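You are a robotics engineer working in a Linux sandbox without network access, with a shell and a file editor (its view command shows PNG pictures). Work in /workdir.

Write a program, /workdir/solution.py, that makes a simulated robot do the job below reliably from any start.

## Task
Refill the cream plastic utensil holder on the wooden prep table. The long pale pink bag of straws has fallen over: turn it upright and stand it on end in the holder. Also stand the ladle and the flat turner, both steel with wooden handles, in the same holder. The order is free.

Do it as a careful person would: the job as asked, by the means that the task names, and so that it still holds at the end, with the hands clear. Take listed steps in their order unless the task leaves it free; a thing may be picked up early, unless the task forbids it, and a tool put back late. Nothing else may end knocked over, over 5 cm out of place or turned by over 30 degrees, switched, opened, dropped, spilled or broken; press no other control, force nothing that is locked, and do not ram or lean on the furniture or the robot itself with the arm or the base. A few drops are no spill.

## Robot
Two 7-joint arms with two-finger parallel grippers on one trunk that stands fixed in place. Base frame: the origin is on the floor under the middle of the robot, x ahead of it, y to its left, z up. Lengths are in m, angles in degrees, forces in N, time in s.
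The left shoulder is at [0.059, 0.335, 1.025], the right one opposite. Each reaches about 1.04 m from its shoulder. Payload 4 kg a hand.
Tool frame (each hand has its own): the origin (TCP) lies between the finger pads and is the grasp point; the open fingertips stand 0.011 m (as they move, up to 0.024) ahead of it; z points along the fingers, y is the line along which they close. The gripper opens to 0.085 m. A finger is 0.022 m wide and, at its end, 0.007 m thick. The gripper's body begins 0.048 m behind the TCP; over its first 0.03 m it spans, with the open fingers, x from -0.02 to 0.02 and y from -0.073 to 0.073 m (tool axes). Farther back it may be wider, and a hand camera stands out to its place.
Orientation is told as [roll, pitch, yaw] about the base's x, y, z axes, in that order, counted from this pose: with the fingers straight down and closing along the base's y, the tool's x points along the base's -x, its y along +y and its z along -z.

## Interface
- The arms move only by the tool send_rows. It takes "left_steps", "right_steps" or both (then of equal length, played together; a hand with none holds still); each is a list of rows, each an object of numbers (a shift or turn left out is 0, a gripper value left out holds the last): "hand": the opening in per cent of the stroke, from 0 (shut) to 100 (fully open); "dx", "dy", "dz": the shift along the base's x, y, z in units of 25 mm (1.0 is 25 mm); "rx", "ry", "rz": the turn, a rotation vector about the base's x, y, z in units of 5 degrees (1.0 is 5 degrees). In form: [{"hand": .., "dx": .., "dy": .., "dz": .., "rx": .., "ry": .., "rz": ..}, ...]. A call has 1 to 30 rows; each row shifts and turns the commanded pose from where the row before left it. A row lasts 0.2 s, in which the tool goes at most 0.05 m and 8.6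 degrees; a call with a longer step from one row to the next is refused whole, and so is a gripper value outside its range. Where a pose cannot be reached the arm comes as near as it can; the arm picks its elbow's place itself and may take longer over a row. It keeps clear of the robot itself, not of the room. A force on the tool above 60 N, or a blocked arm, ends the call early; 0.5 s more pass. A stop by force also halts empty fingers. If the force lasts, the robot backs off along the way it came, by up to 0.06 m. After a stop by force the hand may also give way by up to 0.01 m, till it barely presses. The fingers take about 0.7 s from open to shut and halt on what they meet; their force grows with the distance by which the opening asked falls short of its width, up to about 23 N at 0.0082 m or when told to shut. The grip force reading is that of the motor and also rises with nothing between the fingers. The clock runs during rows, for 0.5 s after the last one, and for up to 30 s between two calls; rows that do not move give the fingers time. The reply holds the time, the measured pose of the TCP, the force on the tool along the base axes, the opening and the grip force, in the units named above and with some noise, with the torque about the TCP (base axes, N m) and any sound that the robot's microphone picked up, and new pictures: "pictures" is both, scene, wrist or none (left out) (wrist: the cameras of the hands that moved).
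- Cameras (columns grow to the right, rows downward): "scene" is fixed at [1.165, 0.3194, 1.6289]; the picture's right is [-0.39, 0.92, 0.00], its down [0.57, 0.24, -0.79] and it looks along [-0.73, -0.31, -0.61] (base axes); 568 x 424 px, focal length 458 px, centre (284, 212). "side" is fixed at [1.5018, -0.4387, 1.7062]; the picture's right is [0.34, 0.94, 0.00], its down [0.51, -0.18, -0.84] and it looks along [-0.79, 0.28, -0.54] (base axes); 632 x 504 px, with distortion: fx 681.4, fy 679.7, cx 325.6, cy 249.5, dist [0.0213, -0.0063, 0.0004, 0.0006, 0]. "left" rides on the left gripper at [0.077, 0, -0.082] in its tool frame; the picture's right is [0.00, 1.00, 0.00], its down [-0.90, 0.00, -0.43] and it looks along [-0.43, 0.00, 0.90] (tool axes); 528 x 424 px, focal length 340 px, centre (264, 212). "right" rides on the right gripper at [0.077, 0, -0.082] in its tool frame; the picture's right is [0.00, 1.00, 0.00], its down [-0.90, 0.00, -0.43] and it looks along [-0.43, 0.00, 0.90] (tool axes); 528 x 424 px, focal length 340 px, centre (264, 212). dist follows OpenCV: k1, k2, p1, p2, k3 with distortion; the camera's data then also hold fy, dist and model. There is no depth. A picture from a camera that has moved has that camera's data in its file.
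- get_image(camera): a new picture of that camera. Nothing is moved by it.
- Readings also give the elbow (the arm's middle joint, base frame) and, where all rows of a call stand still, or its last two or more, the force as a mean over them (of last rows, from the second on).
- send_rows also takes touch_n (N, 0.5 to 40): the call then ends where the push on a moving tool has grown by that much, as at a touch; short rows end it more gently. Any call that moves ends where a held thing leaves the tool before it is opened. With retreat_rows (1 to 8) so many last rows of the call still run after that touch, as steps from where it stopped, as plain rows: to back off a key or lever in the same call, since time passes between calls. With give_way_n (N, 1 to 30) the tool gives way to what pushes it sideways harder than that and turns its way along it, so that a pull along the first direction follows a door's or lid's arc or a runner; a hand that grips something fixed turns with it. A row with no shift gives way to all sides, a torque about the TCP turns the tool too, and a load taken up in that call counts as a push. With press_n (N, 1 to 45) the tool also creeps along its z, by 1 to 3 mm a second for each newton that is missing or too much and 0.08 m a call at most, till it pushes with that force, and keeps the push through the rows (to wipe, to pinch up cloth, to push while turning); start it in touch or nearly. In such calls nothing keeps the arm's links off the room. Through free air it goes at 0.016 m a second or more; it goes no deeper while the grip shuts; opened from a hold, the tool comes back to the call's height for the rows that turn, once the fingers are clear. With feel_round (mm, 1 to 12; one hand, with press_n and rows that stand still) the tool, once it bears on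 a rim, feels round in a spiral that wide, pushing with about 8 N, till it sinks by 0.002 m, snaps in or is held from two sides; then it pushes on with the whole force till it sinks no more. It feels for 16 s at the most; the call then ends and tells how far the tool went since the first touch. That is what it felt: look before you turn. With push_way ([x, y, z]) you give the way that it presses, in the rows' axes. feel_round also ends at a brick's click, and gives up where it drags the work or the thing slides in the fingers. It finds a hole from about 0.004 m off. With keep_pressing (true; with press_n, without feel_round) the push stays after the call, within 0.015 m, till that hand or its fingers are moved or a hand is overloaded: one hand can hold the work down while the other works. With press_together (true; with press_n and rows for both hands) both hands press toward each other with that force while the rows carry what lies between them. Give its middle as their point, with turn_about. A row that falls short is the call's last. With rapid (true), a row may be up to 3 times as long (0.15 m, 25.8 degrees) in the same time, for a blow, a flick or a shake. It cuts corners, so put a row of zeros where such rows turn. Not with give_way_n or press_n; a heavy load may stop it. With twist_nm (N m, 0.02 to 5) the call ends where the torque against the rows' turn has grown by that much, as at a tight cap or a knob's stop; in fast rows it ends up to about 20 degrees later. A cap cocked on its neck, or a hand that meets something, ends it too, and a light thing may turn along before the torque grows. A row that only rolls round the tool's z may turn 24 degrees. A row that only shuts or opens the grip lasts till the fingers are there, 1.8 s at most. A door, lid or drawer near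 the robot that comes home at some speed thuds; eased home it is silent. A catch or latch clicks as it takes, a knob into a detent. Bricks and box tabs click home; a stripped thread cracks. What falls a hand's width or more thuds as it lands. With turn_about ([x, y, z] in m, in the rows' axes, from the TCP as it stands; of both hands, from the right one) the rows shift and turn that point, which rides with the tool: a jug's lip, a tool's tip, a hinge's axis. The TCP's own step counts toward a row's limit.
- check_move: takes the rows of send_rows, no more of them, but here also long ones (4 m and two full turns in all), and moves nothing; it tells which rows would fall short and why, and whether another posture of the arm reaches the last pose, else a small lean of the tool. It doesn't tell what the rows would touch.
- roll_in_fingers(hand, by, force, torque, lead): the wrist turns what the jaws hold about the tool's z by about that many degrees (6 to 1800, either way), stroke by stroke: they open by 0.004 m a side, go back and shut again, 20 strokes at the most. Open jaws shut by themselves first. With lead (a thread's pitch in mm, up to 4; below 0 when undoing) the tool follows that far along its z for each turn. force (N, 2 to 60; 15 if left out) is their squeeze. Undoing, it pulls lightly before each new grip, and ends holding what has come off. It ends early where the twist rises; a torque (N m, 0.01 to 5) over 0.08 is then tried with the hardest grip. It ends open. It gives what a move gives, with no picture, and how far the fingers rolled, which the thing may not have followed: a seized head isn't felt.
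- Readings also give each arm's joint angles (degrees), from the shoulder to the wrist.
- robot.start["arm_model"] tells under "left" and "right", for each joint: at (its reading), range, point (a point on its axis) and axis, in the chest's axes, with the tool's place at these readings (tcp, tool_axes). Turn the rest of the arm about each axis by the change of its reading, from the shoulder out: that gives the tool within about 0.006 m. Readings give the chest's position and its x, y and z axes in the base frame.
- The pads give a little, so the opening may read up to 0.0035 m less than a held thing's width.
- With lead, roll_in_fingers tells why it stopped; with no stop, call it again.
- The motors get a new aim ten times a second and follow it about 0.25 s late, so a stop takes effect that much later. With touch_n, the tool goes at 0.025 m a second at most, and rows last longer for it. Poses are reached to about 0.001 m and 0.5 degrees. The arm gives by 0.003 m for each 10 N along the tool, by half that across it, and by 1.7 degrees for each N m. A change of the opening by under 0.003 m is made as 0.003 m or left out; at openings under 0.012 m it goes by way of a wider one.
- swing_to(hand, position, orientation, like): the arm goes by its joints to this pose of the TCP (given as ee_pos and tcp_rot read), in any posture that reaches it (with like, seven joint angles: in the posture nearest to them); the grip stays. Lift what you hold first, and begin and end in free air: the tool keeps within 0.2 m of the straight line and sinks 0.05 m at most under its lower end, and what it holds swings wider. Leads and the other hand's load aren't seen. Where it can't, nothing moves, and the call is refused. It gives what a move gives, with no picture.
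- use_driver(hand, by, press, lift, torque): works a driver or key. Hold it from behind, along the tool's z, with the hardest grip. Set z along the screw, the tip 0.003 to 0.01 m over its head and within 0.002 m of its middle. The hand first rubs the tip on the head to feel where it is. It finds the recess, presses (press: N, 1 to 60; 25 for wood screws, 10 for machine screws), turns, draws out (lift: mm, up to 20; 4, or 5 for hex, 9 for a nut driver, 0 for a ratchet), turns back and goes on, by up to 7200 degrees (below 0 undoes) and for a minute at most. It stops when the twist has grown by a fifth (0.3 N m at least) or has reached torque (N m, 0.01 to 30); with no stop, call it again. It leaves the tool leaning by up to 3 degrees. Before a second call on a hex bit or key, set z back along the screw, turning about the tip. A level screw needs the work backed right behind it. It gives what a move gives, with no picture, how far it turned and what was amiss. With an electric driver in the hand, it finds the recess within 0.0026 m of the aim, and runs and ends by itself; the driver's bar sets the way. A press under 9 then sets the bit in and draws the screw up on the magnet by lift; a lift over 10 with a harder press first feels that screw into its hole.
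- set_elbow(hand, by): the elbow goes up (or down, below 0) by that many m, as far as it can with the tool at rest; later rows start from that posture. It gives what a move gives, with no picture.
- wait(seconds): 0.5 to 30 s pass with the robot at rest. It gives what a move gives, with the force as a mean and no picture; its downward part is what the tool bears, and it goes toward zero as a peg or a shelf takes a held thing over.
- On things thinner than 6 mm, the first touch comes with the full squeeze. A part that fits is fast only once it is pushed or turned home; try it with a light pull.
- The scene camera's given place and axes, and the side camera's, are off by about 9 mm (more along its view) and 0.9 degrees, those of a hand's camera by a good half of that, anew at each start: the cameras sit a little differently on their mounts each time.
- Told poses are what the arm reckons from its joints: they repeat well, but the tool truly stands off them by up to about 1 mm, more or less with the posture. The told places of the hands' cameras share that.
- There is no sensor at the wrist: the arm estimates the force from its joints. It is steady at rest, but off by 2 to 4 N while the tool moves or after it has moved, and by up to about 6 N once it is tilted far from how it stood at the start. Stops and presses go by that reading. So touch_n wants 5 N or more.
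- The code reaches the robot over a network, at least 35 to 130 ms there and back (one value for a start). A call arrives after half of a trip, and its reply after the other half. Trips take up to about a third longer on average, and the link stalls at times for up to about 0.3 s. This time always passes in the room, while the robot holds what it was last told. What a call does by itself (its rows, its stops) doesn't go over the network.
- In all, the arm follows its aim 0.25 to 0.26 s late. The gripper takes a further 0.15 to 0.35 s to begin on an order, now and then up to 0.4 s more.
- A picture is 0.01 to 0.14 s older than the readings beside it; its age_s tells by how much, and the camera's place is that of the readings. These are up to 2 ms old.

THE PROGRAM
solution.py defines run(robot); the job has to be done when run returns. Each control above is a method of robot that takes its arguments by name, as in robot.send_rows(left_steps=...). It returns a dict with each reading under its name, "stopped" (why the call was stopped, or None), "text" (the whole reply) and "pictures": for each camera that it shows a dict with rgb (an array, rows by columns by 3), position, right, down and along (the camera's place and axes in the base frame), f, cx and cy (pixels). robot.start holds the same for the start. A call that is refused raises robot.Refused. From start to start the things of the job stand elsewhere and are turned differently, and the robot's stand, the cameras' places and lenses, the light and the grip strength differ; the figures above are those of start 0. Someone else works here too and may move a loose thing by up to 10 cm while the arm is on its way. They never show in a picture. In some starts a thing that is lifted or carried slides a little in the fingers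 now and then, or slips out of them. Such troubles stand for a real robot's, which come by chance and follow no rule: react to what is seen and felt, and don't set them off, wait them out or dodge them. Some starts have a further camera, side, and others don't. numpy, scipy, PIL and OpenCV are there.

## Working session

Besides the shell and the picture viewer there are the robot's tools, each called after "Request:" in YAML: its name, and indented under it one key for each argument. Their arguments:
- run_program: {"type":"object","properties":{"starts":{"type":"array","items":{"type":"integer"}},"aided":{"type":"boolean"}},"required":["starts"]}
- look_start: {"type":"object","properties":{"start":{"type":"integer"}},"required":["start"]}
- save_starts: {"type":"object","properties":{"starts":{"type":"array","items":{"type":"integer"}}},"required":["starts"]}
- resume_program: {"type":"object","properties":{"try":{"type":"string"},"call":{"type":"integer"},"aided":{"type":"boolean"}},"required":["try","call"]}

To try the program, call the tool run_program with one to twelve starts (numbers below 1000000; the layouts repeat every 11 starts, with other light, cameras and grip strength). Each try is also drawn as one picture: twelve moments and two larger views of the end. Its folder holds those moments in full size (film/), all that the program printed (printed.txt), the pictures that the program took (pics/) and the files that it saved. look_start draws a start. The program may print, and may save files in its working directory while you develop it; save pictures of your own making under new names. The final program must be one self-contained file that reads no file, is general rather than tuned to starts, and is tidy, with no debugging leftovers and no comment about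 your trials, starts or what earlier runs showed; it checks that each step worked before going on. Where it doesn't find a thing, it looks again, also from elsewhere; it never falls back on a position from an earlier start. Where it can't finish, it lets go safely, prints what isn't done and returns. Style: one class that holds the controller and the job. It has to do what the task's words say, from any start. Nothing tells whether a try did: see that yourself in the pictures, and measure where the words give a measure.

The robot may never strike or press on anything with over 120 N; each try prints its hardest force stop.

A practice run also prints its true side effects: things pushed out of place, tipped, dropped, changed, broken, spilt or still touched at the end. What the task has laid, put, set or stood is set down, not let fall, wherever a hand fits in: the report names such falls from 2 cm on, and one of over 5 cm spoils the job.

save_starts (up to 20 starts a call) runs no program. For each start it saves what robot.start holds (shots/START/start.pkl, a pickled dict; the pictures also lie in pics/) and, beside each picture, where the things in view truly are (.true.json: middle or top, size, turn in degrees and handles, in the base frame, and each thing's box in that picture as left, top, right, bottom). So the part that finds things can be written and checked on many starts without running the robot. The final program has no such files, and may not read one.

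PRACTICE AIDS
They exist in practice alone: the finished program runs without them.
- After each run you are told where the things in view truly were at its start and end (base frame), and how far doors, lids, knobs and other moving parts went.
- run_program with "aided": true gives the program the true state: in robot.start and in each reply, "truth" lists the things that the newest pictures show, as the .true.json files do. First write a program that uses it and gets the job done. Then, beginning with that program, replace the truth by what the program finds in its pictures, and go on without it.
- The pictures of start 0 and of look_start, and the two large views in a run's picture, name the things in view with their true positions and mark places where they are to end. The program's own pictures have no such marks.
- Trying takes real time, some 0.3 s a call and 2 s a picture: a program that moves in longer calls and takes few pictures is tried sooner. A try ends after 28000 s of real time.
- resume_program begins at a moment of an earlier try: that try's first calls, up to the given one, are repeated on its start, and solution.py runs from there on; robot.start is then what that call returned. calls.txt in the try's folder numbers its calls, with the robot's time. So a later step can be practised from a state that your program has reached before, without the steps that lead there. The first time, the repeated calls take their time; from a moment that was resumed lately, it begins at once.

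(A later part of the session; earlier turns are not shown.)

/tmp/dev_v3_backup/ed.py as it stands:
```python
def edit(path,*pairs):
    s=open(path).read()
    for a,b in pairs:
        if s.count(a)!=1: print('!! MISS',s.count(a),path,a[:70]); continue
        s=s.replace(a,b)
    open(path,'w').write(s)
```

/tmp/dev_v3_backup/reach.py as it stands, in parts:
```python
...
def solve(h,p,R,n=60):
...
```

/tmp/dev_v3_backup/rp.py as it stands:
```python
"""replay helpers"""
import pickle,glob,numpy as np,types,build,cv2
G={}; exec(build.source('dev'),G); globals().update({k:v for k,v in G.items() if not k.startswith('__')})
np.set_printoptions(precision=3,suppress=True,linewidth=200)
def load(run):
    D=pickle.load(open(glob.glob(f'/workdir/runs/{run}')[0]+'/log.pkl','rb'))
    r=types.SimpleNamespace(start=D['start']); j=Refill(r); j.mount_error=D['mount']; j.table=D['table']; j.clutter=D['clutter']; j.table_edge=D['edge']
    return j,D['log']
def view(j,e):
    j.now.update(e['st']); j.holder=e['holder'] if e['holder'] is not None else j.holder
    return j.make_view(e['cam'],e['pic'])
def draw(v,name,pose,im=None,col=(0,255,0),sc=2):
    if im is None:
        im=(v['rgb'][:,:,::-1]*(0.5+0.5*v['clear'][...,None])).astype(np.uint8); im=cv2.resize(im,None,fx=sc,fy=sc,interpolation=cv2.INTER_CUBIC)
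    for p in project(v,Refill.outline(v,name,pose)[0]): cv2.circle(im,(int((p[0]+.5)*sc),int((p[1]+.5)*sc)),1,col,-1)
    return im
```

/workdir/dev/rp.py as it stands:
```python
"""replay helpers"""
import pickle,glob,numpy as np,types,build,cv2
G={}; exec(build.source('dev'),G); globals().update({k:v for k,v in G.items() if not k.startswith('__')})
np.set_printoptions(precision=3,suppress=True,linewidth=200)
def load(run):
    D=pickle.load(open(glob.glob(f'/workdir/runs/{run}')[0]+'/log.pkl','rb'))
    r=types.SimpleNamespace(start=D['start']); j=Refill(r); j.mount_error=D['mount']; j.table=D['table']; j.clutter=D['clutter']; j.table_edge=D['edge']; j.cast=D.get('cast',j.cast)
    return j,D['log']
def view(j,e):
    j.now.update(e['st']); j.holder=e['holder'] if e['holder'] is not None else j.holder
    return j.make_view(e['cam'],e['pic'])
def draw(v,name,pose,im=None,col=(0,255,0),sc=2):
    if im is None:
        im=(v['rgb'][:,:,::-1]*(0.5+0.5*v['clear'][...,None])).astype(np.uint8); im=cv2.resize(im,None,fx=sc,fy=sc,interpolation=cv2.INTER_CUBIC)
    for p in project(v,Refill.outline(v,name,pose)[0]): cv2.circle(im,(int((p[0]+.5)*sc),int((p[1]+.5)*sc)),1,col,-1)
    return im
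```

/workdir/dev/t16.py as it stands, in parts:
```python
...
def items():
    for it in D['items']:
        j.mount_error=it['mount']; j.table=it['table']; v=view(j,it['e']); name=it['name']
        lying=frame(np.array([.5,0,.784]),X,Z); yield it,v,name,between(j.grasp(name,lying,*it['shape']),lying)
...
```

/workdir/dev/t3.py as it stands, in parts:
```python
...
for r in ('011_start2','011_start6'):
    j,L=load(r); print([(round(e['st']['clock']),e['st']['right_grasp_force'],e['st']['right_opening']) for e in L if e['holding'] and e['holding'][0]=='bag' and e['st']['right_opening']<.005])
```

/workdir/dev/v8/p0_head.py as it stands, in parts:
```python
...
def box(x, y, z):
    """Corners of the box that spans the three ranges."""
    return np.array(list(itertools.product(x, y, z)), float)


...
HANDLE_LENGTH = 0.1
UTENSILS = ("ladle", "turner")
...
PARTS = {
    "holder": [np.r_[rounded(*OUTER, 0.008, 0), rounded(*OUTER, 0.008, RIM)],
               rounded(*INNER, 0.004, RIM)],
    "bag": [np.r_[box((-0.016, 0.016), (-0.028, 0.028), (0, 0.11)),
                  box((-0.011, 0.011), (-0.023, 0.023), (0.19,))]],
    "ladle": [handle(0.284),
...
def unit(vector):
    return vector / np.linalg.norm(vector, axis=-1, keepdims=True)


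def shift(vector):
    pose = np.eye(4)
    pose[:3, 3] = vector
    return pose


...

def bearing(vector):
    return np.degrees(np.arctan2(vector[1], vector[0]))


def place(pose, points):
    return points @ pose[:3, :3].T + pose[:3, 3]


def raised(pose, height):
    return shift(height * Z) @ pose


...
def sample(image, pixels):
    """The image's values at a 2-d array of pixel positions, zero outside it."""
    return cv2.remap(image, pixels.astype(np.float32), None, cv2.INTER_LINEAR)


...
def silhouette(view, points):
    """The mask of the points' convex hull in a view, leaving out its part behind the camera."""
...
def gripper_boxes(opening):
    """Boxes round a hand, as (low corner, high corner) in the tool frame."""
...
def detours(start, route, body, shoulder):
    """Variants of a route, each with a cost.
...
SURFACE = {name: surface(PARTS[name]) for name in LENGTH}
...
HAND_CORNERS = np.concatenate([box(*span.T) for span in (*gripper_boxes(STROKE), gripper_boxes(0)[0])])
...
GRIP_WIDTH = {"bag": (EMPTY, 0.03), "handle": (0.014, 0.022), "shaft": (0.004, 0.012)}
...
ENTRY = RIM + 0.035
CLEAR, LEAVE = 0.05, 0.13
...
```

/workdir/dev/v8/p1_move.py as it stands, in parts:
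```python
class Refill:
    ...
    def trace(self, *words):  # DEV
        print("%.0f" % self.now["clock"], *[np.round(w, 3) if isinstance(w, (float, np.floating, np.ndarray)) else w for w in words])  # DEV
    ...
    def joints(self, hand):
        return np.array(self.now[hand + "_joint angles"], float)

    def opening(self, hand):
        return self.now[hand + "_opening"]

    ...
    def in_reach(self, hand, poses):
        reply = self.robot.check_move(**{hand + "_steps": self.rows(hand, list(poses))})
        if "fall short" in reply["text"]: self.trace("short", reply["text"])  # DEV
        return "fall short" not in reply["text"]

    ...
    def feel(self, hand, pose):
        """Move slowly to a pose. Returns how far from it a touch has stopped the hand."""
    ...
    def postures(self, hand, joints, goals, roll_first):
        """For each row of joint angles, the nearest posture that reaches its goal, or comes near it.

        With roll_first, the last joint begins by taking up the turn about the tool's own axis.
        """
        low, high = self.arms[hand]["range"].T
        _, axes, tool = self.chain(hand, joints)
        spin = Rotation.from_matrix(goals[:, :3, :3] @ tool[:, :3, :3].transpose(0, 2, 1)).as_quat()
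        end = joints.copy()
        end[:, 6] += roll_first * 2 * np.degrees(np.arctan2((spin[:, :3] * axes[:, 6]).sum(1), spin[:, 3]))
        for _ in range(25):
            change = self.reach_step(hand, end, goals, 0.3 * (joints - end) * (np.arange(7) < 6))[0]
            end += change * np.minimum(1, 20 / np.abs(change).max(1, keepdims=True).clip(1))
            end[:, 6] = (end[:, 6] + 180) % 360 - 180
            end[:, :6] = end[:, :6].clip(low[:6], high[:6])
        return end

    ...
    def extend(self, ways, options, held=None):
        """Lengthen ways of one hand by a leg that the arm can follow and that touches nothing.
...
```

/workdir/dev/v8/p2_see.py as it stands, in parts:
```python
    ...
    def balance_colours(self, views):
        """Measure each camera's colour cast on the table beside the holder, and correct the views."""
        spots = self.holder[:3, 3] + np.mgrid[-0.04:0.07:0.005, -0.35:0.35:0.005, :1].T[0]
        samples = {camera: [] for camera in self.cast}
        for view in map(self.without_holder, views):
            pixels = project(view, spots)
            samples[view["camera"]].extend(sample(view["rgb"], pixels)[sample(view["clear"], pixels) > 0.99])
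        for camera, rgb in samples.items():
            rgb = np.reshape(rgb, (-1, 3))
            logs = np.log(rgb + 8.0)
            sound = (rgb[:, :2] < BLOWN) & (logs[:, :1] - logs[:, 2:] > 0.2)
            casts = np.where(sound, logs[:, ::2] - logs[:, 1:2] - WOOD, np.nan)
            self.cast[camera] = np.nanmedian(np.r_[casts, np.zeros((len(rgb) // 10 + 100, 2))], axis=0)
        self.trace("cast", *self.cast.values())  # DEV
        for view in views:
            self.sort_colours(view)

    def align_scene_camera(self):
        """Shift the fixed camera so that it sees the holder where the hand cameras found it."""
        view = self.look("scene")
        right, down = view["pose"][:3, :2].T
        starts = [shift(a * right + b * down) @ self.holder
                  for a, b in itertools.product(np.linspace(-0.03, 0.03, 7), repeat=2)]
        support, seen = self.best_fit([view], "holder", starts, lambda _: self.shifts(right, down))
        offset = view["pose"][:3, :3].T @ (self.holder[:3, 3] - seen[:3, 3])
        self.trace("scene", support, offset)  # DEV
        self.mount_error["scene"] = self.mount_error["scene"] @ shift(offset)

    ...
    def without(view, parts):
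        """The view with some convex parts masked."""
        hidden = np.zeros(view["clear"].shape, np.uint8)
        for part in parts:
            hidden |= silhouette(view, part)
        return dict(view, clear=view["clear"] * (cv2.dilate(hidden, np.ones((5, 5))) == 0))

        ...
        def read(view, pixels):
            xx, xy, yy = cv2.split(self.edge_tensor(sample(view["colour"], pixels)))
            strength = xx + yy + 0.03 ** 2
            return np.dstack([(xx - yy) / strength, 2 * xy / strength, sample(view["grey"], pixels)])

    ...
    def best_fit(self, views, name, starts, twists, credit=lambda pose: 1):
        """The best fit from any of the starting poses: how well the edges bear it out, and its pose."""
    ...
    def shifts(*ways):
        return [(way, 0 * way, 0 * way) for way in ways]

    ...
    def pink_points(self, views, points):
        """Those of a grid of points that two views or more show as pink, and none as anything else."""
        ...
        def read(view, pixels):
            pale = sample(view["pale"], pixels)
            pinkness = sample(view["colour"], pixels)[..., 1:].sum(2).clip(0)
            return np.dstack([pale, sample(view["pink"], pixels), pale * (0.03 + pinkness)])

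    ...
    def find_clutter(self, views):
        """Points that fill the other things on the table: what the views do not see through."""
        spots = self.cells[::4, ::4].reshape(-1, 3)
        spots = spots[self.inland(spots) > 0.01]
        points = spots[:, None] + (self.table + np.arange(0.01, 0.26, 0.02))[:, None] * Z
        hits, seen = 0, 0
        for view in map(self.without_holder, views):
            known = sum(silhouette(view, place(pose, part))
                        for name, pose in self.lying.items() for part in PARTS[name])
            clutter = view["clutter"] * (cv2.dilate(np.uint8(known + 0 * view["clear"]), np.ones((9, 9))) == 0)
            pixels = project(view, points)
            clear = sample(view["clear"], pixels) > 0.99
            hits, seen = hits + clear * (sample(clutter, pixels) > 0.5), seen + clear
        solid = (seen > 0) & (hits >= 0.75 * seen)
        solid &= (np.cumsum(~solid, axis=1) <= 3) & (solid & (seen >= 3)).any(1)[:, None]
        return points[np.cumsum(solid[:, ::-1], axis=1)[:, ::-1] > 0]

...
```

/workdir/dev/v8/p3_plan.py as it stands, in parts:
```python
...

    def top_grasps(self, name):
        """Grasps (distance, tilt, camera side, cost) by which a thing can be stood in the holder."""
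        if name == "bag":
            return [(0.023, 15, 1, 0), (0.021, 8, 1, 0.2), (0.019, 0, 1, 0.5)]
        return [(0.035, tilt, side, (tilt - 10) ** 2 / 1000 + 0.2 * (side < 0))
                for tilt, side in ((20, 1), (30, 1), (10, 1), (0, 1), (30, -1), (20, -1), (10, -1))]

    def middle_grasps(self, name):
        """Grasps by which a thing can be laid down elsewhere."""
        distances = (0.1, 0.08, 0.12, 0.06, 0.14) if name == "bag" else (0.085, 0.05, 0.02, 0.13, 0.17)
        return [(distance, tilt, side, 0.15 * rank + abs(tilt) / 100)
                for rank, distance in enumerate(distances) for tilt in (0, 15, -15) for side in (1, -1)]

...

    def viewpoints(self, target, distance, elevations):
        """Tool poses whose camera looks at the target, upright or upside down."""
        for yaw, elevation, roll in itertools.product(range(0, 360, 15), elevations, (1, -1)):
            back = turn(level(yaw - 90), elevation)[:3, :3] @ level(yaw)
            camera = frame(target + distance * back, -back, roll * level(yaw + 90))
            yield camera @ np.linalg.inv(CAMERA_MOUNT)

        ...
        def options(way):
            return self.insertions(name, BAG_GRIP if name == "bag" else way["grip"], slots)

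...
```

```bash
cd /workdir/runs/039_start72; awk '$1>=60 && $1<=250' trace.txt | grep -v "moved\|patch" | cut -c1-170 | head -90
```

```text
70   felt right [ 0.606 -0.317  0.808] [ 0.001 -0.    -0.   ] [1.5, 0.6, 2.7]
71   grip right 0.085 0.085 0.1
73 == bag real 322.535
83 watch [0.308 0.111 1.309] [ 0.341 -0.092 -0.935] -0.787
83 way right 1.319 (0.023, 15, 1) heading 113.224 [0.029 0.    0.018]
88 holder 0.902 [0.531 0.051 0.779] 113.2
91   felt right [ 0.571 -0.233  0.81 ] [-0.    -0.    -0.001] [0.1, 0.9, 3.1]
96   grip right 0 0.002 2.6
97   grip right 0.008 0.008 0.2
98   grip right 0 0.002 15.3
106 holder 0.891 [0.531 0.051 0.779] 113.119
107 stopped stopped in row 1 (right hand): the held thing left the tool; the commanded pose is now the measured one
124 holder 0.919 [0.531 0.051 0.779] 113.222
124 ladle 0.949 1.0 [0.63  0.342 0.783] 90.135
124 turner 0.945 1.0 [0.495 0.38  0.783] -93.438
137 holder 0.94 [0.531 0.051 0.779] 113.296
137 straws 2873 [ 0.008 -0.032  0.03 ] [0.044 0.008 0.083] [0.068 0.04  0.198]
137 == ladle real 614.558
154 watch [ 0.531 -0.293  1.128] [0.002 0.995 0.096] -0.774
154 way left 1.485 (0.035, 20, 1) heading 42.178 [-0.026 -0.014  0.002]
157 again ladle 0.925 0.001
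159 again ladle 0.838 0.001
160 holder 0.821 [0.53  0.053 0.779] 113.995
160 again ladle 0.837 0.0
163   felt left [0.63  0.228 0.806] [-0.001 -0.001  0.001] [0.9, -0.4, -1.4]
164   grip left 0 0.018 21.3
174 holder 0.738 [0.531 0.053 0.779] 113.967
174 in hand ladle 0.477 [-0.063  0.     0.055] 16.428
174 watch [ 0.531 -0.293  1.128] [0.    0.995 0.096] -0.916
174 way left 1.328 None heading 27.074 [-0.026 -0.015  0.001]
179 holder 0.747 [0.531 0.052 0.779] 113.782
179 in hand ladle 0.61 [-0.131 -0.    -0.001] 31.777
179 watch [ 0.531 -0.293  1.128] [0.002 0.995 0.096] -0.986
179 way left 1.725 None heading 15.082 [-0.034 -0.005  0.008]
184 holder 0.755 [0.531 0.051 0.779] 113.331
184 in hand ladle 0.691 [-0.001 -0.    -0.001] 0.143
197 stopped stopped in row 22 (left hand): the force on the tool changed by as much as was asked; the commanded pose now l
197   felt left [ 0.479 -0.009  1.049] [ 0.     0.    -0.016] [1.2, 0.5, -1.3]
197 holder 0.784 [0.53  0.052 0.779] 113.553
198   grip left 0.045 0.045 0.1
207 holder 0.856 [0.531 0.051 0.779] 112.988
207 ladle in holder 0.346 [-0.036 -0.004  0.005] [-0.117 -0.157  0.981]
207 straws 1598 [ 0.008 -0.032  0.03 ] [0.038 0.004 0.093] [0.068 0.04  0.198]
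239 holder 0.895 [0.531 0.051 0.779] 113.125
239 turner 0.934 1.0 [0.495 0.381 0.783] -93.516
239 turner 0.934 1.0 [0.495 0.381 0.783] -93.516
239 turner 0.934 1.0 [0.495 0.381 0.783] -93.516
```

View /workdir/runs/039_start72/film.png

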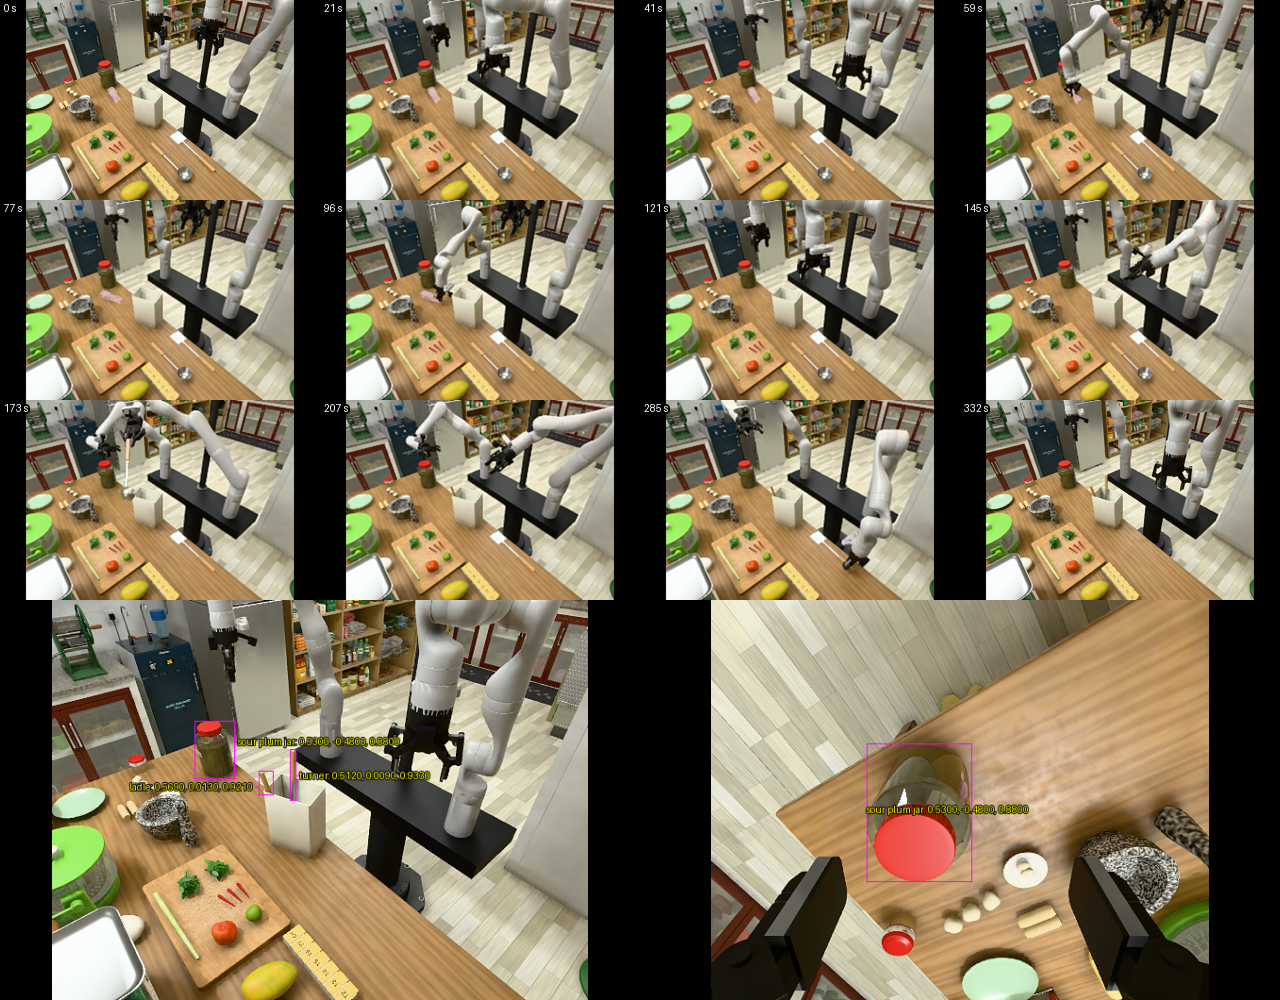

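```bash
cd /workdir/runs/039_start72; awk '$1>=97 && $1<=112' trace.txt | cut -c1-220; grep -n "" calls.txt | awk -F'[ :]+' '1' | sed -n '1,3p'; awk '/ 10[0-9]\.[0-9]/' calls.txt | cut -c1-230 | head -20
cd /workdir/dev; cat > t37.py <<'E'
from rp import *
import sys
j,L=load(sys.argv[1]); a,b=float(sys.argv[2]),float(sys.argv[3])
E=[e for e in L if a<=e['st']['clock']<=b]
ims=[]
for e in E[:6]:
    im=cv2.resize(e['pic']['rgb'][...,::-1],(528,424)).copy(); cv2.putText(im,'%s %.1f %s'%(e['cam'],e['st']['clock'],e['by']),(3,16),0,0.55,(0,0,255),2); ims.append(im)
    print(e['cam'],e['st']['clock'],e['st']['left_opening'],e['st']['right_opening'],e['st']['left_grasp_force'],e['st']['right_grasp_force'])
while len(ims)%3: ims.append(ims[0]*0)
cv2.imwrite('m.png',np.vstack([np.hstack(ims[i:i+3]) for i in range(0,len(ims),3)]))
E
python3 t37.py 039_start72 100 108
```

```text
97   grip right 0.008 0.008 0.2
98   grip right 0 0.002 15.3
101   moved right [ 0.57  -0.233  1.06 ] [35. 29. 28. 69.  2. 82. 99.] 0.002
105   moved right [0.514 0.091 1.213] [ 27.  48.   6.  11. -44. 114.  69.] 0.001
106 holder 0.891 [0.531 0.051 0.779] 113.119
107 stopped stopped in row 1 (right hand): the held thing left the tool; the commanded pose is now the measured one
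1:1 0.3 s check_move
2:2 2.5 s send_rows
3:3 9.2 s swing_to
74 101.2 s send_rows
75 101.2 s check_move
76 104.6 s send_rows
77 105.9 s wait
78 106.0 s get_image
79 106.0 s get_image
80 106.2 s check_move
81 107.0 s send_rows
82 109.0 s swing_to
83 109.1 s check_move
left 105.9 0.0853 0.0 0.1 3.8
right 105.9 0.0853 0.0 0.1 3.8
```

View /workdir/dev/m.png

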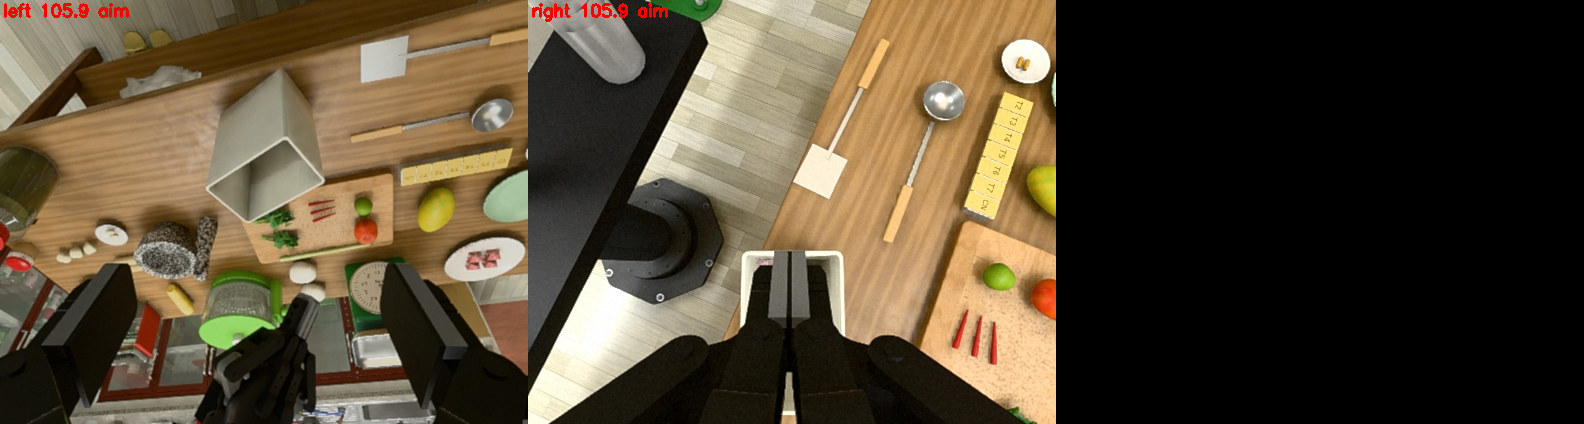

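```bash
cd /workdir/dev; cat build.py; python3 build.py final; awk 'length>104{print FILENAME": "FNR": "length}' ../solution.py | wc -l; awk 'length>110{print FNR": "$0}' ../solution.py; grep -n "DEV\|trace\|SKIP\|dev_run\|self.log" ../solution.py | head; python3 -m pyflakes ../solution.py 2>&1 | head; sed -n '/def fit_edges/,/def shifts/p' ../solution.py | tail -32
```

```text
"""python3 build.py final | dev [skip names...]"""
import sys,os
d=os.path.dirname(os.path.abspath(__file__))
def source(mode,skip=()):
    s=''.join(open(f'{d}/{p}.py').read() for p in ('p0_head','p1_move','p2_see','p3_plan','p4_job'))
    if mode=='final': return ''.join(l for l in s.splitlines(True) if '# DEV' not in l and not l.startswith('#DEV'))
    return s+f'''

SKIP={tuple(skip)!r}
def dev_run(robot):
    import sys, pickle, builtins, traceback
    out=open('trace.txt','w'); said=[]
    def pr(*a):
        builtins.print(*a,file=out,flush=True)
        if not str(a[0]).isdigit(): builtins.print(int(job.now['clock']),str(a[0])[:150])
    globals()['print']=pr
    job=Refill(robot)
    try: job.work()
    except Exception: builtins.print(traceback.format_exc()[-900:])
    finally:
        job.trace('real',__import__('time').time()-job.began)
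        pickle.dump(dict(log=job.log,mount=job.mount_error,cast=job.cast,start=robot.start,table=job.table,clutter=job.clutter,edge=job.table_edge),open('log.pkl','wb'))
'''
if __name__=='__main__': open(d+'/../solution.py','w').write(source(sys.argv[1],sys.argv[2:]))
32
402:             if (other.query(way["swept"][6:])[0].min() > 0.15 and avoided.query(way["swept"][-6:])[0].min() > 0.17
519:         ends, effort, outlook = ends[better], effort[better], outlook[better] + [way["cost"] for way in trials]
525:             trial["body"] = np.r_[HAND_CORNERS, place(trial["grip"], SURFACE[held][::3])] if held else HAND_CORNERS
860:             return 1 if old is None else 1 - min(0.5, 4 * np.linalg.norm((pose - old)[:3, 3])) / len(views) ** 0.5
871:             support, pose = max((support, pose), self.best_fit(views, "holder", starts, self.flat_twists, credit),
981:             clutter = view["clutter"] * (cv2.dilate(np.uint8(known + 0 * view["clear"]), np.ones((9, 9))) == 0)
1171:             poses = [raised(tool, ENTRY), raised(tool, ENTRY / 2), tool, raised(last, CLEAR), raised(tool, LEAVE)]
1378:         least, most = GRIP_WIDTH["bag" if name == "bag" else "handle" if distance < HANDLE_LENGTH else "shaft"]
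python3.13: No module named pyflakes
                    seen &= self.in_sight(view, points) & ~deep.all(1)
                found.append(np.column_stack([offsets[best], strength, owners, *slopes])[seen])
            found = np.concatenate(found)
            miss, strength, owners, slopes = *found[:, :3].T, found[:, 3:]
            steps = np.zeros(len(twists))
            for _ in range(5):
                left = miss - slopes @ steps
                weight = strength ** 2 / (strength ** 2 + 0.02 ** 2) / (1 + (4 * left / reach) ** 2)
                steps = np.linalg.solve(slopes.T * weight @ slopes + 1e3 * np.eye(len(twists)),
                                        slopes.T * weight @ miss)
            for step, (move, spin, about) in zip(steps, twists):
                motion = turn(spin, np.degrees(step), about) if spin.any() else shift(step * move)
                pose = motion @ pose
        hit = (np.abs(left) < 1.3) & (strength > 0.012)
        return pose, np.array([(hit[owners == part].sum(), (owners == part).sum())
                               for part in range(len(PARTS[name]))])

    def best_fit(self, views, name, starts, twists, credit=lambda pose: 1):
        """The best fit from any of the starting poses: how well the edges bear it out, and its pose."""
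        def fitted(pose, reaches):
            pose, counts = self.fit_edges(views, name, pose, twists(pose), reaches)
            hits, seen = counts[counts[:, 1] >= min(12, counts[:, 1].max())].T
            shares = hits / np.maximum(seen, 20)
            return min(shares.mean(), 1.5 * shares.min(), hits.sum() / 40) * credit(pose), pose

        if len(starts) > 6:
            rough = sorted((fitted(pose, (8, 4, 2)) for pose in starts), key=lambda fit: -fit[0])
            starts = [pose for _, pose in rough[:6]]
        return max((fitted(pose, (10, 6, 4, 3, 2, 2)) for pose in starts), key=lambda fit: fit[0])

    @staticmethod
    def shifts(*ways):
```

```bash
cd /workdir/dev; awk 'length>104 && length<=110{print FNR": "$0}' ../solution.py; cat ed.py
```

```text
241:         cells = np.rint((points - [0.1, -0.9, 0.7]) / 0.01).astype(int).clip(0, np.array(free.shape) - 1)
429:         for angle, point, axis in zip(np.radians(joints - arm["at"]).T, arm["point"], unit(arm["axis"])):
449:         change = wish + slopes @ np.linalg.solve(gram, error[..., None] - slopes.transpose(0, 2, 1) @ wish)
461:         end[:, 6] += roll_first * 2 * np.degrees(np.arctan2((spin[:, :3] * axes[:, 6]).sum(1), spin[:, 3]))
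493:             cost = np.maximum(0, 1 - room / 20) ** 2 + 3 * np.maximum(0, self.table + 0.45 - arm[:, 0, 2])
526:             for poses, toll in detours(trial["start"], route, trial["body"], self.arms[hand]["point"][1]):
540:                 best[origins[k]] = dict(way, end=paths[k, -1], joints=ends[k], cost=costs[k] + strain[k],
541:                                         legs=way["legs"] + [paths[k]], swept=np.r_[way["swept"], swept[k]])
610:                 parts = [place(self.pose(hand), box(*span.T)) for span in gripper_boxes(self.opening(hand))]
679:             samples[view["camera"]].extend(sample(view["rgb"], pixels)[sample(view["clear"], pixels) > 0.99])
858:         """Update the holder's pose, unless few views merely bear it out. Returns how far it has moved."""
863:         support, pose = (0, None) if old is None else self.best_fit(views, "holder", [old], self.flat_twists)
934:         for mask, cost in ((pale > 0.5, 0), (pale > 0.3, 0.01), (pale > 0.75, 0.01), (pink > 0.5, 0.01)):
935:             labels = ndimage.label(ndimage.binary_opening(ndimage.binary_closing(mask), iterations=2))[0]
1020:         clouds = [self.pink_points([side, side, self.without(scene, links)], grid) for side, scene in pairs]
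1037:         points = self.pink_points([self.without(view, stems) for view in views], place(self.holder, grid))
1078:         return np.concatenate([self.clutter] + [place(pose, SURFACE[name]) for name, pose in poses.items()
1175:                 options.append((poses, cost + 40 * max(0, 0.012 - gap) + (name == "ladle" and near_wall),
1195:                     and ground.query(points[:, :2])[0].min() > 0.02 and any(gap > 0.025 for gap in gaps)):
1245:             own = [(poses, cost + 5 * max(0, -side * poses[1][1, 3]), notes) for poses, cost, notes in picks]
1318:         for name in sorted(set(UTENSILS) - set(self.lying), key=lambda name: (name not in self.inside, name)):
1450:         landing, descent = (shift(-length * ground[:3, 0]) @ goal for length in (short, max(short, 0.008)))
1452:         if any(self.feel(hand, pose) > 0.012 for pose in (raised(descent, depth + 0.01), landing, goal)):
1550:         print(f"Not seen standing in the holder: {undone}" if undone else "All three stand in the holder.")
def edit(path,*pairs):
    s=open(path).read()
    for a,b in pairs:
        if s.count(a)!=1: print('!! MISS',s.count(a),path,a[:70]); continue
        s=s.replace(a,b)
    open(path,'w').write(s)
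```

```bash
cd /workdir/dev; cat > e.py <<'E'
from ed import edit
edit('p0_head.py',
('''        cells = np.rint((points - [0.1, -0.9, 0.7]) / 0.01).astype(int).clip(0, np.array(free.shape) - 1)
        return tuple(np.moveaxis(cells, -1, 0))''',
'''        cells = np.rint((points - [0.1, -0.9, 0.7]) / 0.01).astype(int)
        return tuple(np.moveaxis(cells.clip(0, np.array(free.shape) - 1), -1, 0))'''))
edit('p1_move.py',
('''            if (other.query(way["swept"][6:])[0].min() > 0.15 and avoided.query(way["swept"][-6:])[0].min() > 0.17
                    and self.in_reach(hand, way["legs"][0])):''',
'''            if (other.query(way["swept"][6:])[0].min() > 0.15
                    and avoided.query(way["swept"][-6:])[0].min() > 0.17
                    and self.in_reach(hand, way["legs"][0])):'''),
('''        for angle, point, axis in zip(np.radians(joints - arm["at"]).T, arm["point"], unit(arm["axis"])):''',
'''        angles = np.radians(joints - arm["at"]).T
        for angle, point, axis in zip(angles, arm["point"], unit(arm["axis"])):'''),
('''        change = wish + slopes @ np.linalg.solve(gram, error[..., None] - slopes.transpose(0, 2, 1) @ wish)
''','''        remainder = error[..., None] - slopes.transpose(0, 2, 1) @ wish
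        change = wish + slopes @ np.linalg.solve(gram, remainder)
'''),
('''        end = joints.copy()
        end[:, 6] += roll_first * 2 * np.degrees(np.arctan2((spin[:, :3] * axes[:, 6]).sum(1), spin[:, 3]))
''','''        end = joints.copy()
        if roll_first:
            end[:, 6] += 2 * np.degrees(np.arctan2((spin[:, :3] * axes[:, 6]).sum(1), spin[:, 3]))
'''),
('''            cost = np.maximum(0, 1 - room / 20) ** 2 + 3 * np.maximum(0, self.table + 0.45 - arm[:, 0, 2])
''','''            cost = (1 - room / 20).clip(0) ** 2 + 3 * (self.table + 0.45 - arm[:, 0, 2]).clip(0)
'''),
('''        ends, effort, outlook = ends[better], effort[better], outlook[better] + [way["cost"] for way in trials]
''','''        ends, effort = ends[better], effort[better]
        outlook = outlook[better] + [trial["cost"] for trial in trials]
'''),
('''            trial["body"] = np.r_[HAND_CORNERS, place(trial["grip"], SURFACE[held][::3])] if held else HAND_CORNERS
            for poses, toll in detours(trial["start"], route, trial["body"], self.arms[hand]["point"][1]):
''','''            load = place(trial["grip"], SURFACE[held][::3]) if held else np.empty((0, 3))
            trial["body"], shoulder = np.r_[HAND_CORNERS, load], self.arms[hand]["point"][1]
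            for poses, toll in detours(trial["start"], route, trial["body"], shoulder):
'''),
('''                best[origins[k]] = dict(way, end=paths[k, -1], joints=ends[k], cost=costs[k] + strain[k],
                                        legs=way["legs"] + [paths[k]], swept=np.r_[way["swept"], swept[k]])
''','''                best[origins[k]] = dict(way, end=paths[k, -1], joints=ends[k],
                                        cost=costs[k] + strain[k], legs=way["legs"] + [paths[k]],
                                        swept=np.r_[way["swept"], swept[k]])
'''))
edit('p2_see.py',
('''                parts = [place(self.pose(hand), box(*span.T)) for span in gripper_boxes(self.opening(hand))]
''','''                parts = [place(self.pose(hand), box(*span.T))
                         for span in gripper_boxes(self.opening(hand))]
'''),
('''            samples[view["camera"]].extend(sample(view["rgb"], pixels)[sample(view["clear"], pixels) > 0.99])
''','''            clear = sample(view["clear"], pixels) > 0.99
            samples[view["camera"]].extend(sample(view["rgb"], pixels)[clear])
'''),
('''        """Update the holder's pose, unless few views merely bear it out. Returns how far it has moved."""
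        def credit(pose):
            return 1 if old is None else 1 - min(0.5, 4 * np.linalg.norm((pose - old)[:3, 3])) / len(views) ** 0.5

        old = self.holder
        support, pose = (0, None) if old is None else self.best_fit(views, "holder", [old], self.flat_twists)
''','''        """Update the holder's pose, unless few views merely bear it out. Returns how far it moved."""
        def credit(pose):
            distance = 0 if old is None else np.linalg.norm((pose - old)[:3, 3])
            return 1 - min(0.5, 4 * distance) / len(views) ** 0.5

        old, support, pose = self.holder, 0, None
        if old is not None:
            support, pose = self.best_fit(views, "holder", [old], self.flat_twists)
'''),
('''            support, pose = max((support, pose), self.best_fit(views, "holder", starts, self.flat_twists, credit),
                                key=lambda fit: fit[0])
''','''            afresh = self.best_fit(views, "holder", starts, self.flat_twists, credit)
            support, pose = max((support, pose), afresh, key=lambda fit: fit[0])
'''),
('''        for mask, cost in ((pale > 0.5, 0), (pale > 0.3, 0.01), (pale > 0.75, 0.01), (pink > 0.5, 0.01)):
            labels = ndimage.label(ndimage.binary_opening(ndimage.binary_closing(mask), iterations=2))[0]
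''','''        for mask, cost in zip((pale > 0.5, pale > 0.3, pale > 0.75, pink > 0.5), (0, 0.01, 0.01, 0.01)):
            mask = ndimage.binary_opening(ndimage.binary_closing(mask), iterations=2)
            labels = ndimage.label(mask)[0]
'''),
('''        for view in map(self.without_holder, views):
            known = sum(silhouette(view, place(pose, part))
                        for name, pose in self.lying.items() for part in PARTS[name])
            clutter = view["clutter"] * (cv2.dilate(np.uint8(known + 0 * view["clear"]), np.ones((9, 9))) == 0)
''','''        parts = [place(pose, part) for name, pose in self.lying.items() for part in PARTS[name]]
        for view in map(self.without_holder, views):
            known = np.uint8(sum((silhouette(view, part) for part in parts), 0 * view["clear"]))
            clutter = view["clutter"] * (cv2.dilate(known, np.ones((9, 9))) == 0)
'''),
('''        clouds = [self.pink_points([side, side, self.without(scene, links)], grid) for side, scene in pairs]
''','''        clouds = [self.pink_points([side, side, self.without(scene, links)], grid)
                  for side, scene in pairs]
'''),
('''        points = self.pink_points([self.without(view, stems) for view in views], place(self.holder, grid))
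        return place(np.linalg.inv(self.holder), points)
''','''        views = [self.without(view, stems) for view in views]
        return place(np.linalg.inv(self.holder), self.pink_points(views, place(self.holder, grid)))
'''))
edit('p3_plan.py',
('''        return np.concatenate([self.clutter] + [place(pose, SURFACE[name]) for name, pose in poses.items()
                                                if name not in left_out and pose is not None])
''','''        things = [place(pose, SURFACE[name]) for name, pose in poses.items()
                  if name not in left_out and pose is not None]
        return np.concatenate([self.clutter, *things])
'''),
('''            poses = [raised(tool, ENTRY), raised(tool, ENTRY / 2), tool, raised(last, CLEAR), raised(tool, LEAVE)]
''','''            poses = [raised(tool, ENTRY), raised(tool, ENTRY / 2), tool,
                     raised(last, CLEAR), raised(tool, LEAVE)]
'''),
('''                options.append((poses, cost + 40 * max(0, 0.012 - gap) + (name == "ladle" and near_wall),
                                {"slot": slot, "grip": grip}))
''','''                cost += 40 * max(0, 0.012 - gap) + (name == "ladle" and near_wall)
                options.append((poses, cost, {"slot": slot, "grip": grip}))
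'''),
('''                    and ground.query(points[:, :2])[0].min() > 0.02 and any(gap > 0.025 for gap in gaps)):
''','''                    and ground.query(points[:, :2])[0].min() > 0.02
                    and any(gap > 0.025 for gap in gaps)):
'''),
('''            own = [(poses, cost + 5 * max(0, -side * poses[1][1, 3]), notes) for poses, cost, notes in picks]
''','''            own = [(poses, cost + 5 * max(0, -side * poses[1][1, 3]), notes)
                   for poses, cost, notes in picks]
'''))
edit('p4_job.py',
('''        for name in sorted(set(UTENSILS) - set(self.lying), key=lambda name: (name not in self.inside, name)):
''','''        wanted = [name for name in UTENSILS if name not in self.lying]
        for name in sorted(wanted, key=lambda name: name not in self.inside):
'''),
('''        least, most = GRIP_WIDTH["bag" if name == "bag" else "handle" if distance < HANDLE_LENGTH else "shaft"]
''','''        part = "bag" if name == "bag" else "handle" if distance < HANDLE_LENGTH else "shaft"
        least, most = GRIP_WIDTH[part]
'''),
('''        landing, descent = (shift(-length * ground[:3, 0]) @ goal for length in (short, max(short, 0.008)))
''','''        landing = shift(-short * ground[:3, 0]) @ goal
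        descent = shift(-max(short, 0.008) * ground[:3, 0]) @ goal
'''),
('''        if any(self.feel(hand, pose) > 0.012 for pose in (raised(descent, depth + 0.01), landing, goal)):
            raise RuntimeError("something is in the bag's way in the holder")
''','''        for pose in (raised(descent, depth + 0.01), landing, goal):
            if self.feel(hand, pose) > 0.012:
                raise RuntimeError("something is in the bag's way in the holder")
'''),
('''        print(f"Not seen standing in the holder: {undone}" if undone else "All three stand in the holder.")
''','''        if undone:
            print(f"Not seen standing in the holder: {undone}")
        else:
            print("All three stand in the holder.")
'''))
E
python3 e.py; python3 build.py final; awk 'length>104{print FNR": "length}' ../solution.py; wc -l ../solution.py; python3 - <<'E'
import ast,collections
src=open('/workdir/solution.py').read(); t=ast.parse(src)
names=collections.Counter()
for n in ast.walk(t):
    if isinstance(n,ast.Name) and isinstance(n.ctx,ast.Load): names[n.id]+=1
    if isinstance(n,ast.Attribute) and isinstance(n.ctx,ast.Load): names[n.attr]+=1
for n in ast.walk(t):
    if isinstance(n,ast.FunctionDef) and not names[n.name]: print('unused def',n.name)
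    if isinstance(n,ast.Name) and isinstance(n.ctx,ast.Store) and not names[n.id]: print('unused name',n.id,n.lineno)
    if isinstance(n,ast.Attribute) and isinstance(n.ctx,ast.Store) and not names[n.attr]: print('unused attr',n.attr,n.lineno)
for f in ast.walk(t):
    if isinstance(f,ast.FunctionDef):
        st={n.id for n in ast.walk(f) if isinstance(n,ast.Name) and isinstance(n.ctx,ast.Store)}|{a.arg for a in f.args.args}
        ld={n.id for n in ast.walk(f) if isinstance(n,ast.Name) and isinstance(n.ctx,ast.Load)}
        u=st-ld-{'_'}
        if u: print(f.name,u)
E
tail -12 ../solution.py; cat tp.sh
```

```text
1578 ../solution.py
unused def bearing
unused def __init__
unused name _ 466
unused name _ 1373
unused name _ 1416
unused name _ 1434
unused name _ 461
unused name _ 475
unused name _ 818
unused name _ 1317
unused name _ 1436
unused name _ 965
unused name _ 1031
unused name _ 1423
unused name _ 1462
unused name _ 1462
unused name _ 1532
unused name _ 1441
unused name _ 1486
unused name _ 1486
unused name _ 840
unused name _ 879
align_scene_camera {'support'}
top_grasps {'self'}
middle_grasps {'self'}
viewpoints {'self'}
                self.attempt(self.let_go)
                self.attempt(self.take_stock)
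        self.attempt(self.rest)
        undone = ", ".join(name for name in LENGTH if name not in self.standing)
        if undone:
            print(f"Not seen standing in the holder: {undone}")
        else:
            print("All three stand in the holder.")


def run(robot):
    Refill(robot).work()
python3 tplan.py 0 1 2 3 4 5 > /tmp/a.txt 2>&1 & python3 tplan.py 6 7 8 9 10 > /tmp/b.txt 2>&1; wait; cat /tmp/a.txt /tmp/b.txt | tr -d "',"
```

```bash
cd /workdir/dev; cat > e.py <<'E'
from ed import edit
edit('p0_head.py',
('''def bearing(vector):
    return np.degrees(np.arctan2(vector[1], vector[0]))


''','''def bearing(vector): return np.degrees(np.arctan2(vector[1], vector[0]))  # DEV
'''))
edit('p2_see.py',
('''        support, seen = self.best_fit([view], "holder", starts, lambda _: self.shifts(right, down))
''','''        seen = self.best_fit([view], "holder", starts, lambda _: self.shifts(right, down))[1]
'''),
('''self.trace("scene", support, offset)''','''self.trace("scene", offset)'''))
edit('p3_plan.py',
('''    def top_grasps(self, name):''','''    @staticmethod
    def top_grasps(name):'''),
('''    def middle_grasps(self, name):''','''    @staticmethod
    def middle_grasps(name):'''),
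('''    def viewpoints(self, target, distance, elevations):''','''    @staticmethod
    def viewpoints(target, distance, elevations):'''))
E
python3 e.py; python3 build.py dev; time sh tp.sh | cut -c1-200 | tail -14; python3 build.py final; grep -c "" ../solution.py; grep -n "bearing(" ../solution.py | head -3; sed -n '/^def level/,/^def place/p' ../solution.py; mkdir -p v9; cp p0_head.py p1_move.py p2_see.py p3_plan.py p4_job.py v9/
```

```text
   turner 0  None
   turner 16  (left 2.15 (0.085 0 1) head 0 tilt 0 [0.06 0.06 0.0] 0)
   turner 5  (left 1.13 (0.035 10 1) head -103 tilt 85 [-0.034 0.021 0.004] [-0.04 0.08 1.0])
   clock 226 cpu 12.3 checks 65 [turner bag ladle]
start 9
   bag 3  (right 0.65 (0.021 8 1) head -13 tilt 35 [0.029 0.0 0.018] [0.09 0.0 1.0])
   ladle 14  (left 0.75 (0.035 0 1) head -103 tilt 83 [-0.026 -0.015 0.001] [-0.07 -0.12 0.99])
   turner 12  (left 0.92 (0.035 10 -1) head -88 tilt 85 [-0.034 0.021 0.004] [-0.02 0.08 1.0])
   clock 194 cpu 6.8 checks 55 [turner bag ladle]
start 10
   bag 1  (right 1.36 (0.019 0 1) head 107 tilt 35 [0.029 0.0 0.018] [0.09 0.0 1.0])
   ladle 16  (left 0.51 (0.035 10 -1) head 3 tilt 72 [-0.034 -0.014 0.001] [-0.07 -0.12 0.99])
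   turner 17  (left 0.9 (0.035 20 1) head 2 tilt 75 [-0.034 0.021 0.004] [0.02 0.08 1.0])
   clock 190 cpu 7.2 checks 55 [turner bag ladle]
1577
def level(degrees):
    return np.array([np.cos(np.radians(degrees)), np.sin(np.radians(degrees)), 0])


def place(pose, points):
real	0m56.008s
user	1m35.086s
sys	0m1.715s
```

```bash
cd /workdir/dev; cat /tmp/a.txt /tmp/b.txt | sed 's/cpu [0-9.]*//' > /tmp/new.txt; cp v8/p*.py .; python3 build.py dev; sh tp.sh >/dev/null; cat /tmp/a.txt /tmp/b.txt | sed 's/cpu [0-9.]*//' > /tmp/old.txt; cp v9/p*.py .; python3 build.py final; diff /tmp/old.txt /tmp/new.txt | head -10; echo diffdone; grep -c "DEV" ../solution.py; head -12 tplan.py
```

```text
7c7
<    clock 221  checks 66 ['ladle', 'bag', 'turner']
---
>    clock 221  checks 66 ['bag', 'turner', 'ladle']
14c14
<    clock 236  checks 66 ['ladle', 'bag', 'turner']
---
>    clock 236  checks 66 ['bag', 'turner', 'ladle']
22c22
<    clock 242  checks 65 ['ladle', 'bag', 'turner']
diffdone
0
from fake import *
import traceback
SOFT=1
def setup(s,verbose):
    j=make(s,verbose); T=truth(s); P=true_poses(T)
    j.holder=P.pop('holder'); j.lying=P; j.clutter=true_clutter(T)
    edge=j.holder[0,3]-0.09 if 0 else 0.40
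    j.table_edge=spatial.ConvexHull(np.array([[edge,-.7],[edge,.7],[1.2,.7],[1.2,-.7]])).equations
    j.clutter,j.table_edge=pickle.load(open('clutter.pkl','rb'))[s%11]
    j.look=lambda c:None; j.look_again=lambda n,h:j.lying[n]; j.find_holder=lambda v:0
    j.find_in_hand=lambda v,n,h,g:g; j.find_foot=lambda h:np.tile(j.pose(h)[:3,3]-0.15*Z+0.0*level(bearing(j.pose(h)[:3,2])),(3,1)); j.bag_goes_in=lambda h:True
    j.find_utensil_inside=lambda v,n:j.inside[n]; j.find_bag_inside=lambda v:j.straws if len(j.straws)>2000 or not len(j.straws) else np.repeat(j.straws,4,0)
```

```bash
cd /workdir/dev; diff <(sed "s/\['.*//" /tmp/old.txt) <(sed "s/\['.*//" /tmp/new.txt) | head; echo same-if-empty
```

```text
same-if-empty
```

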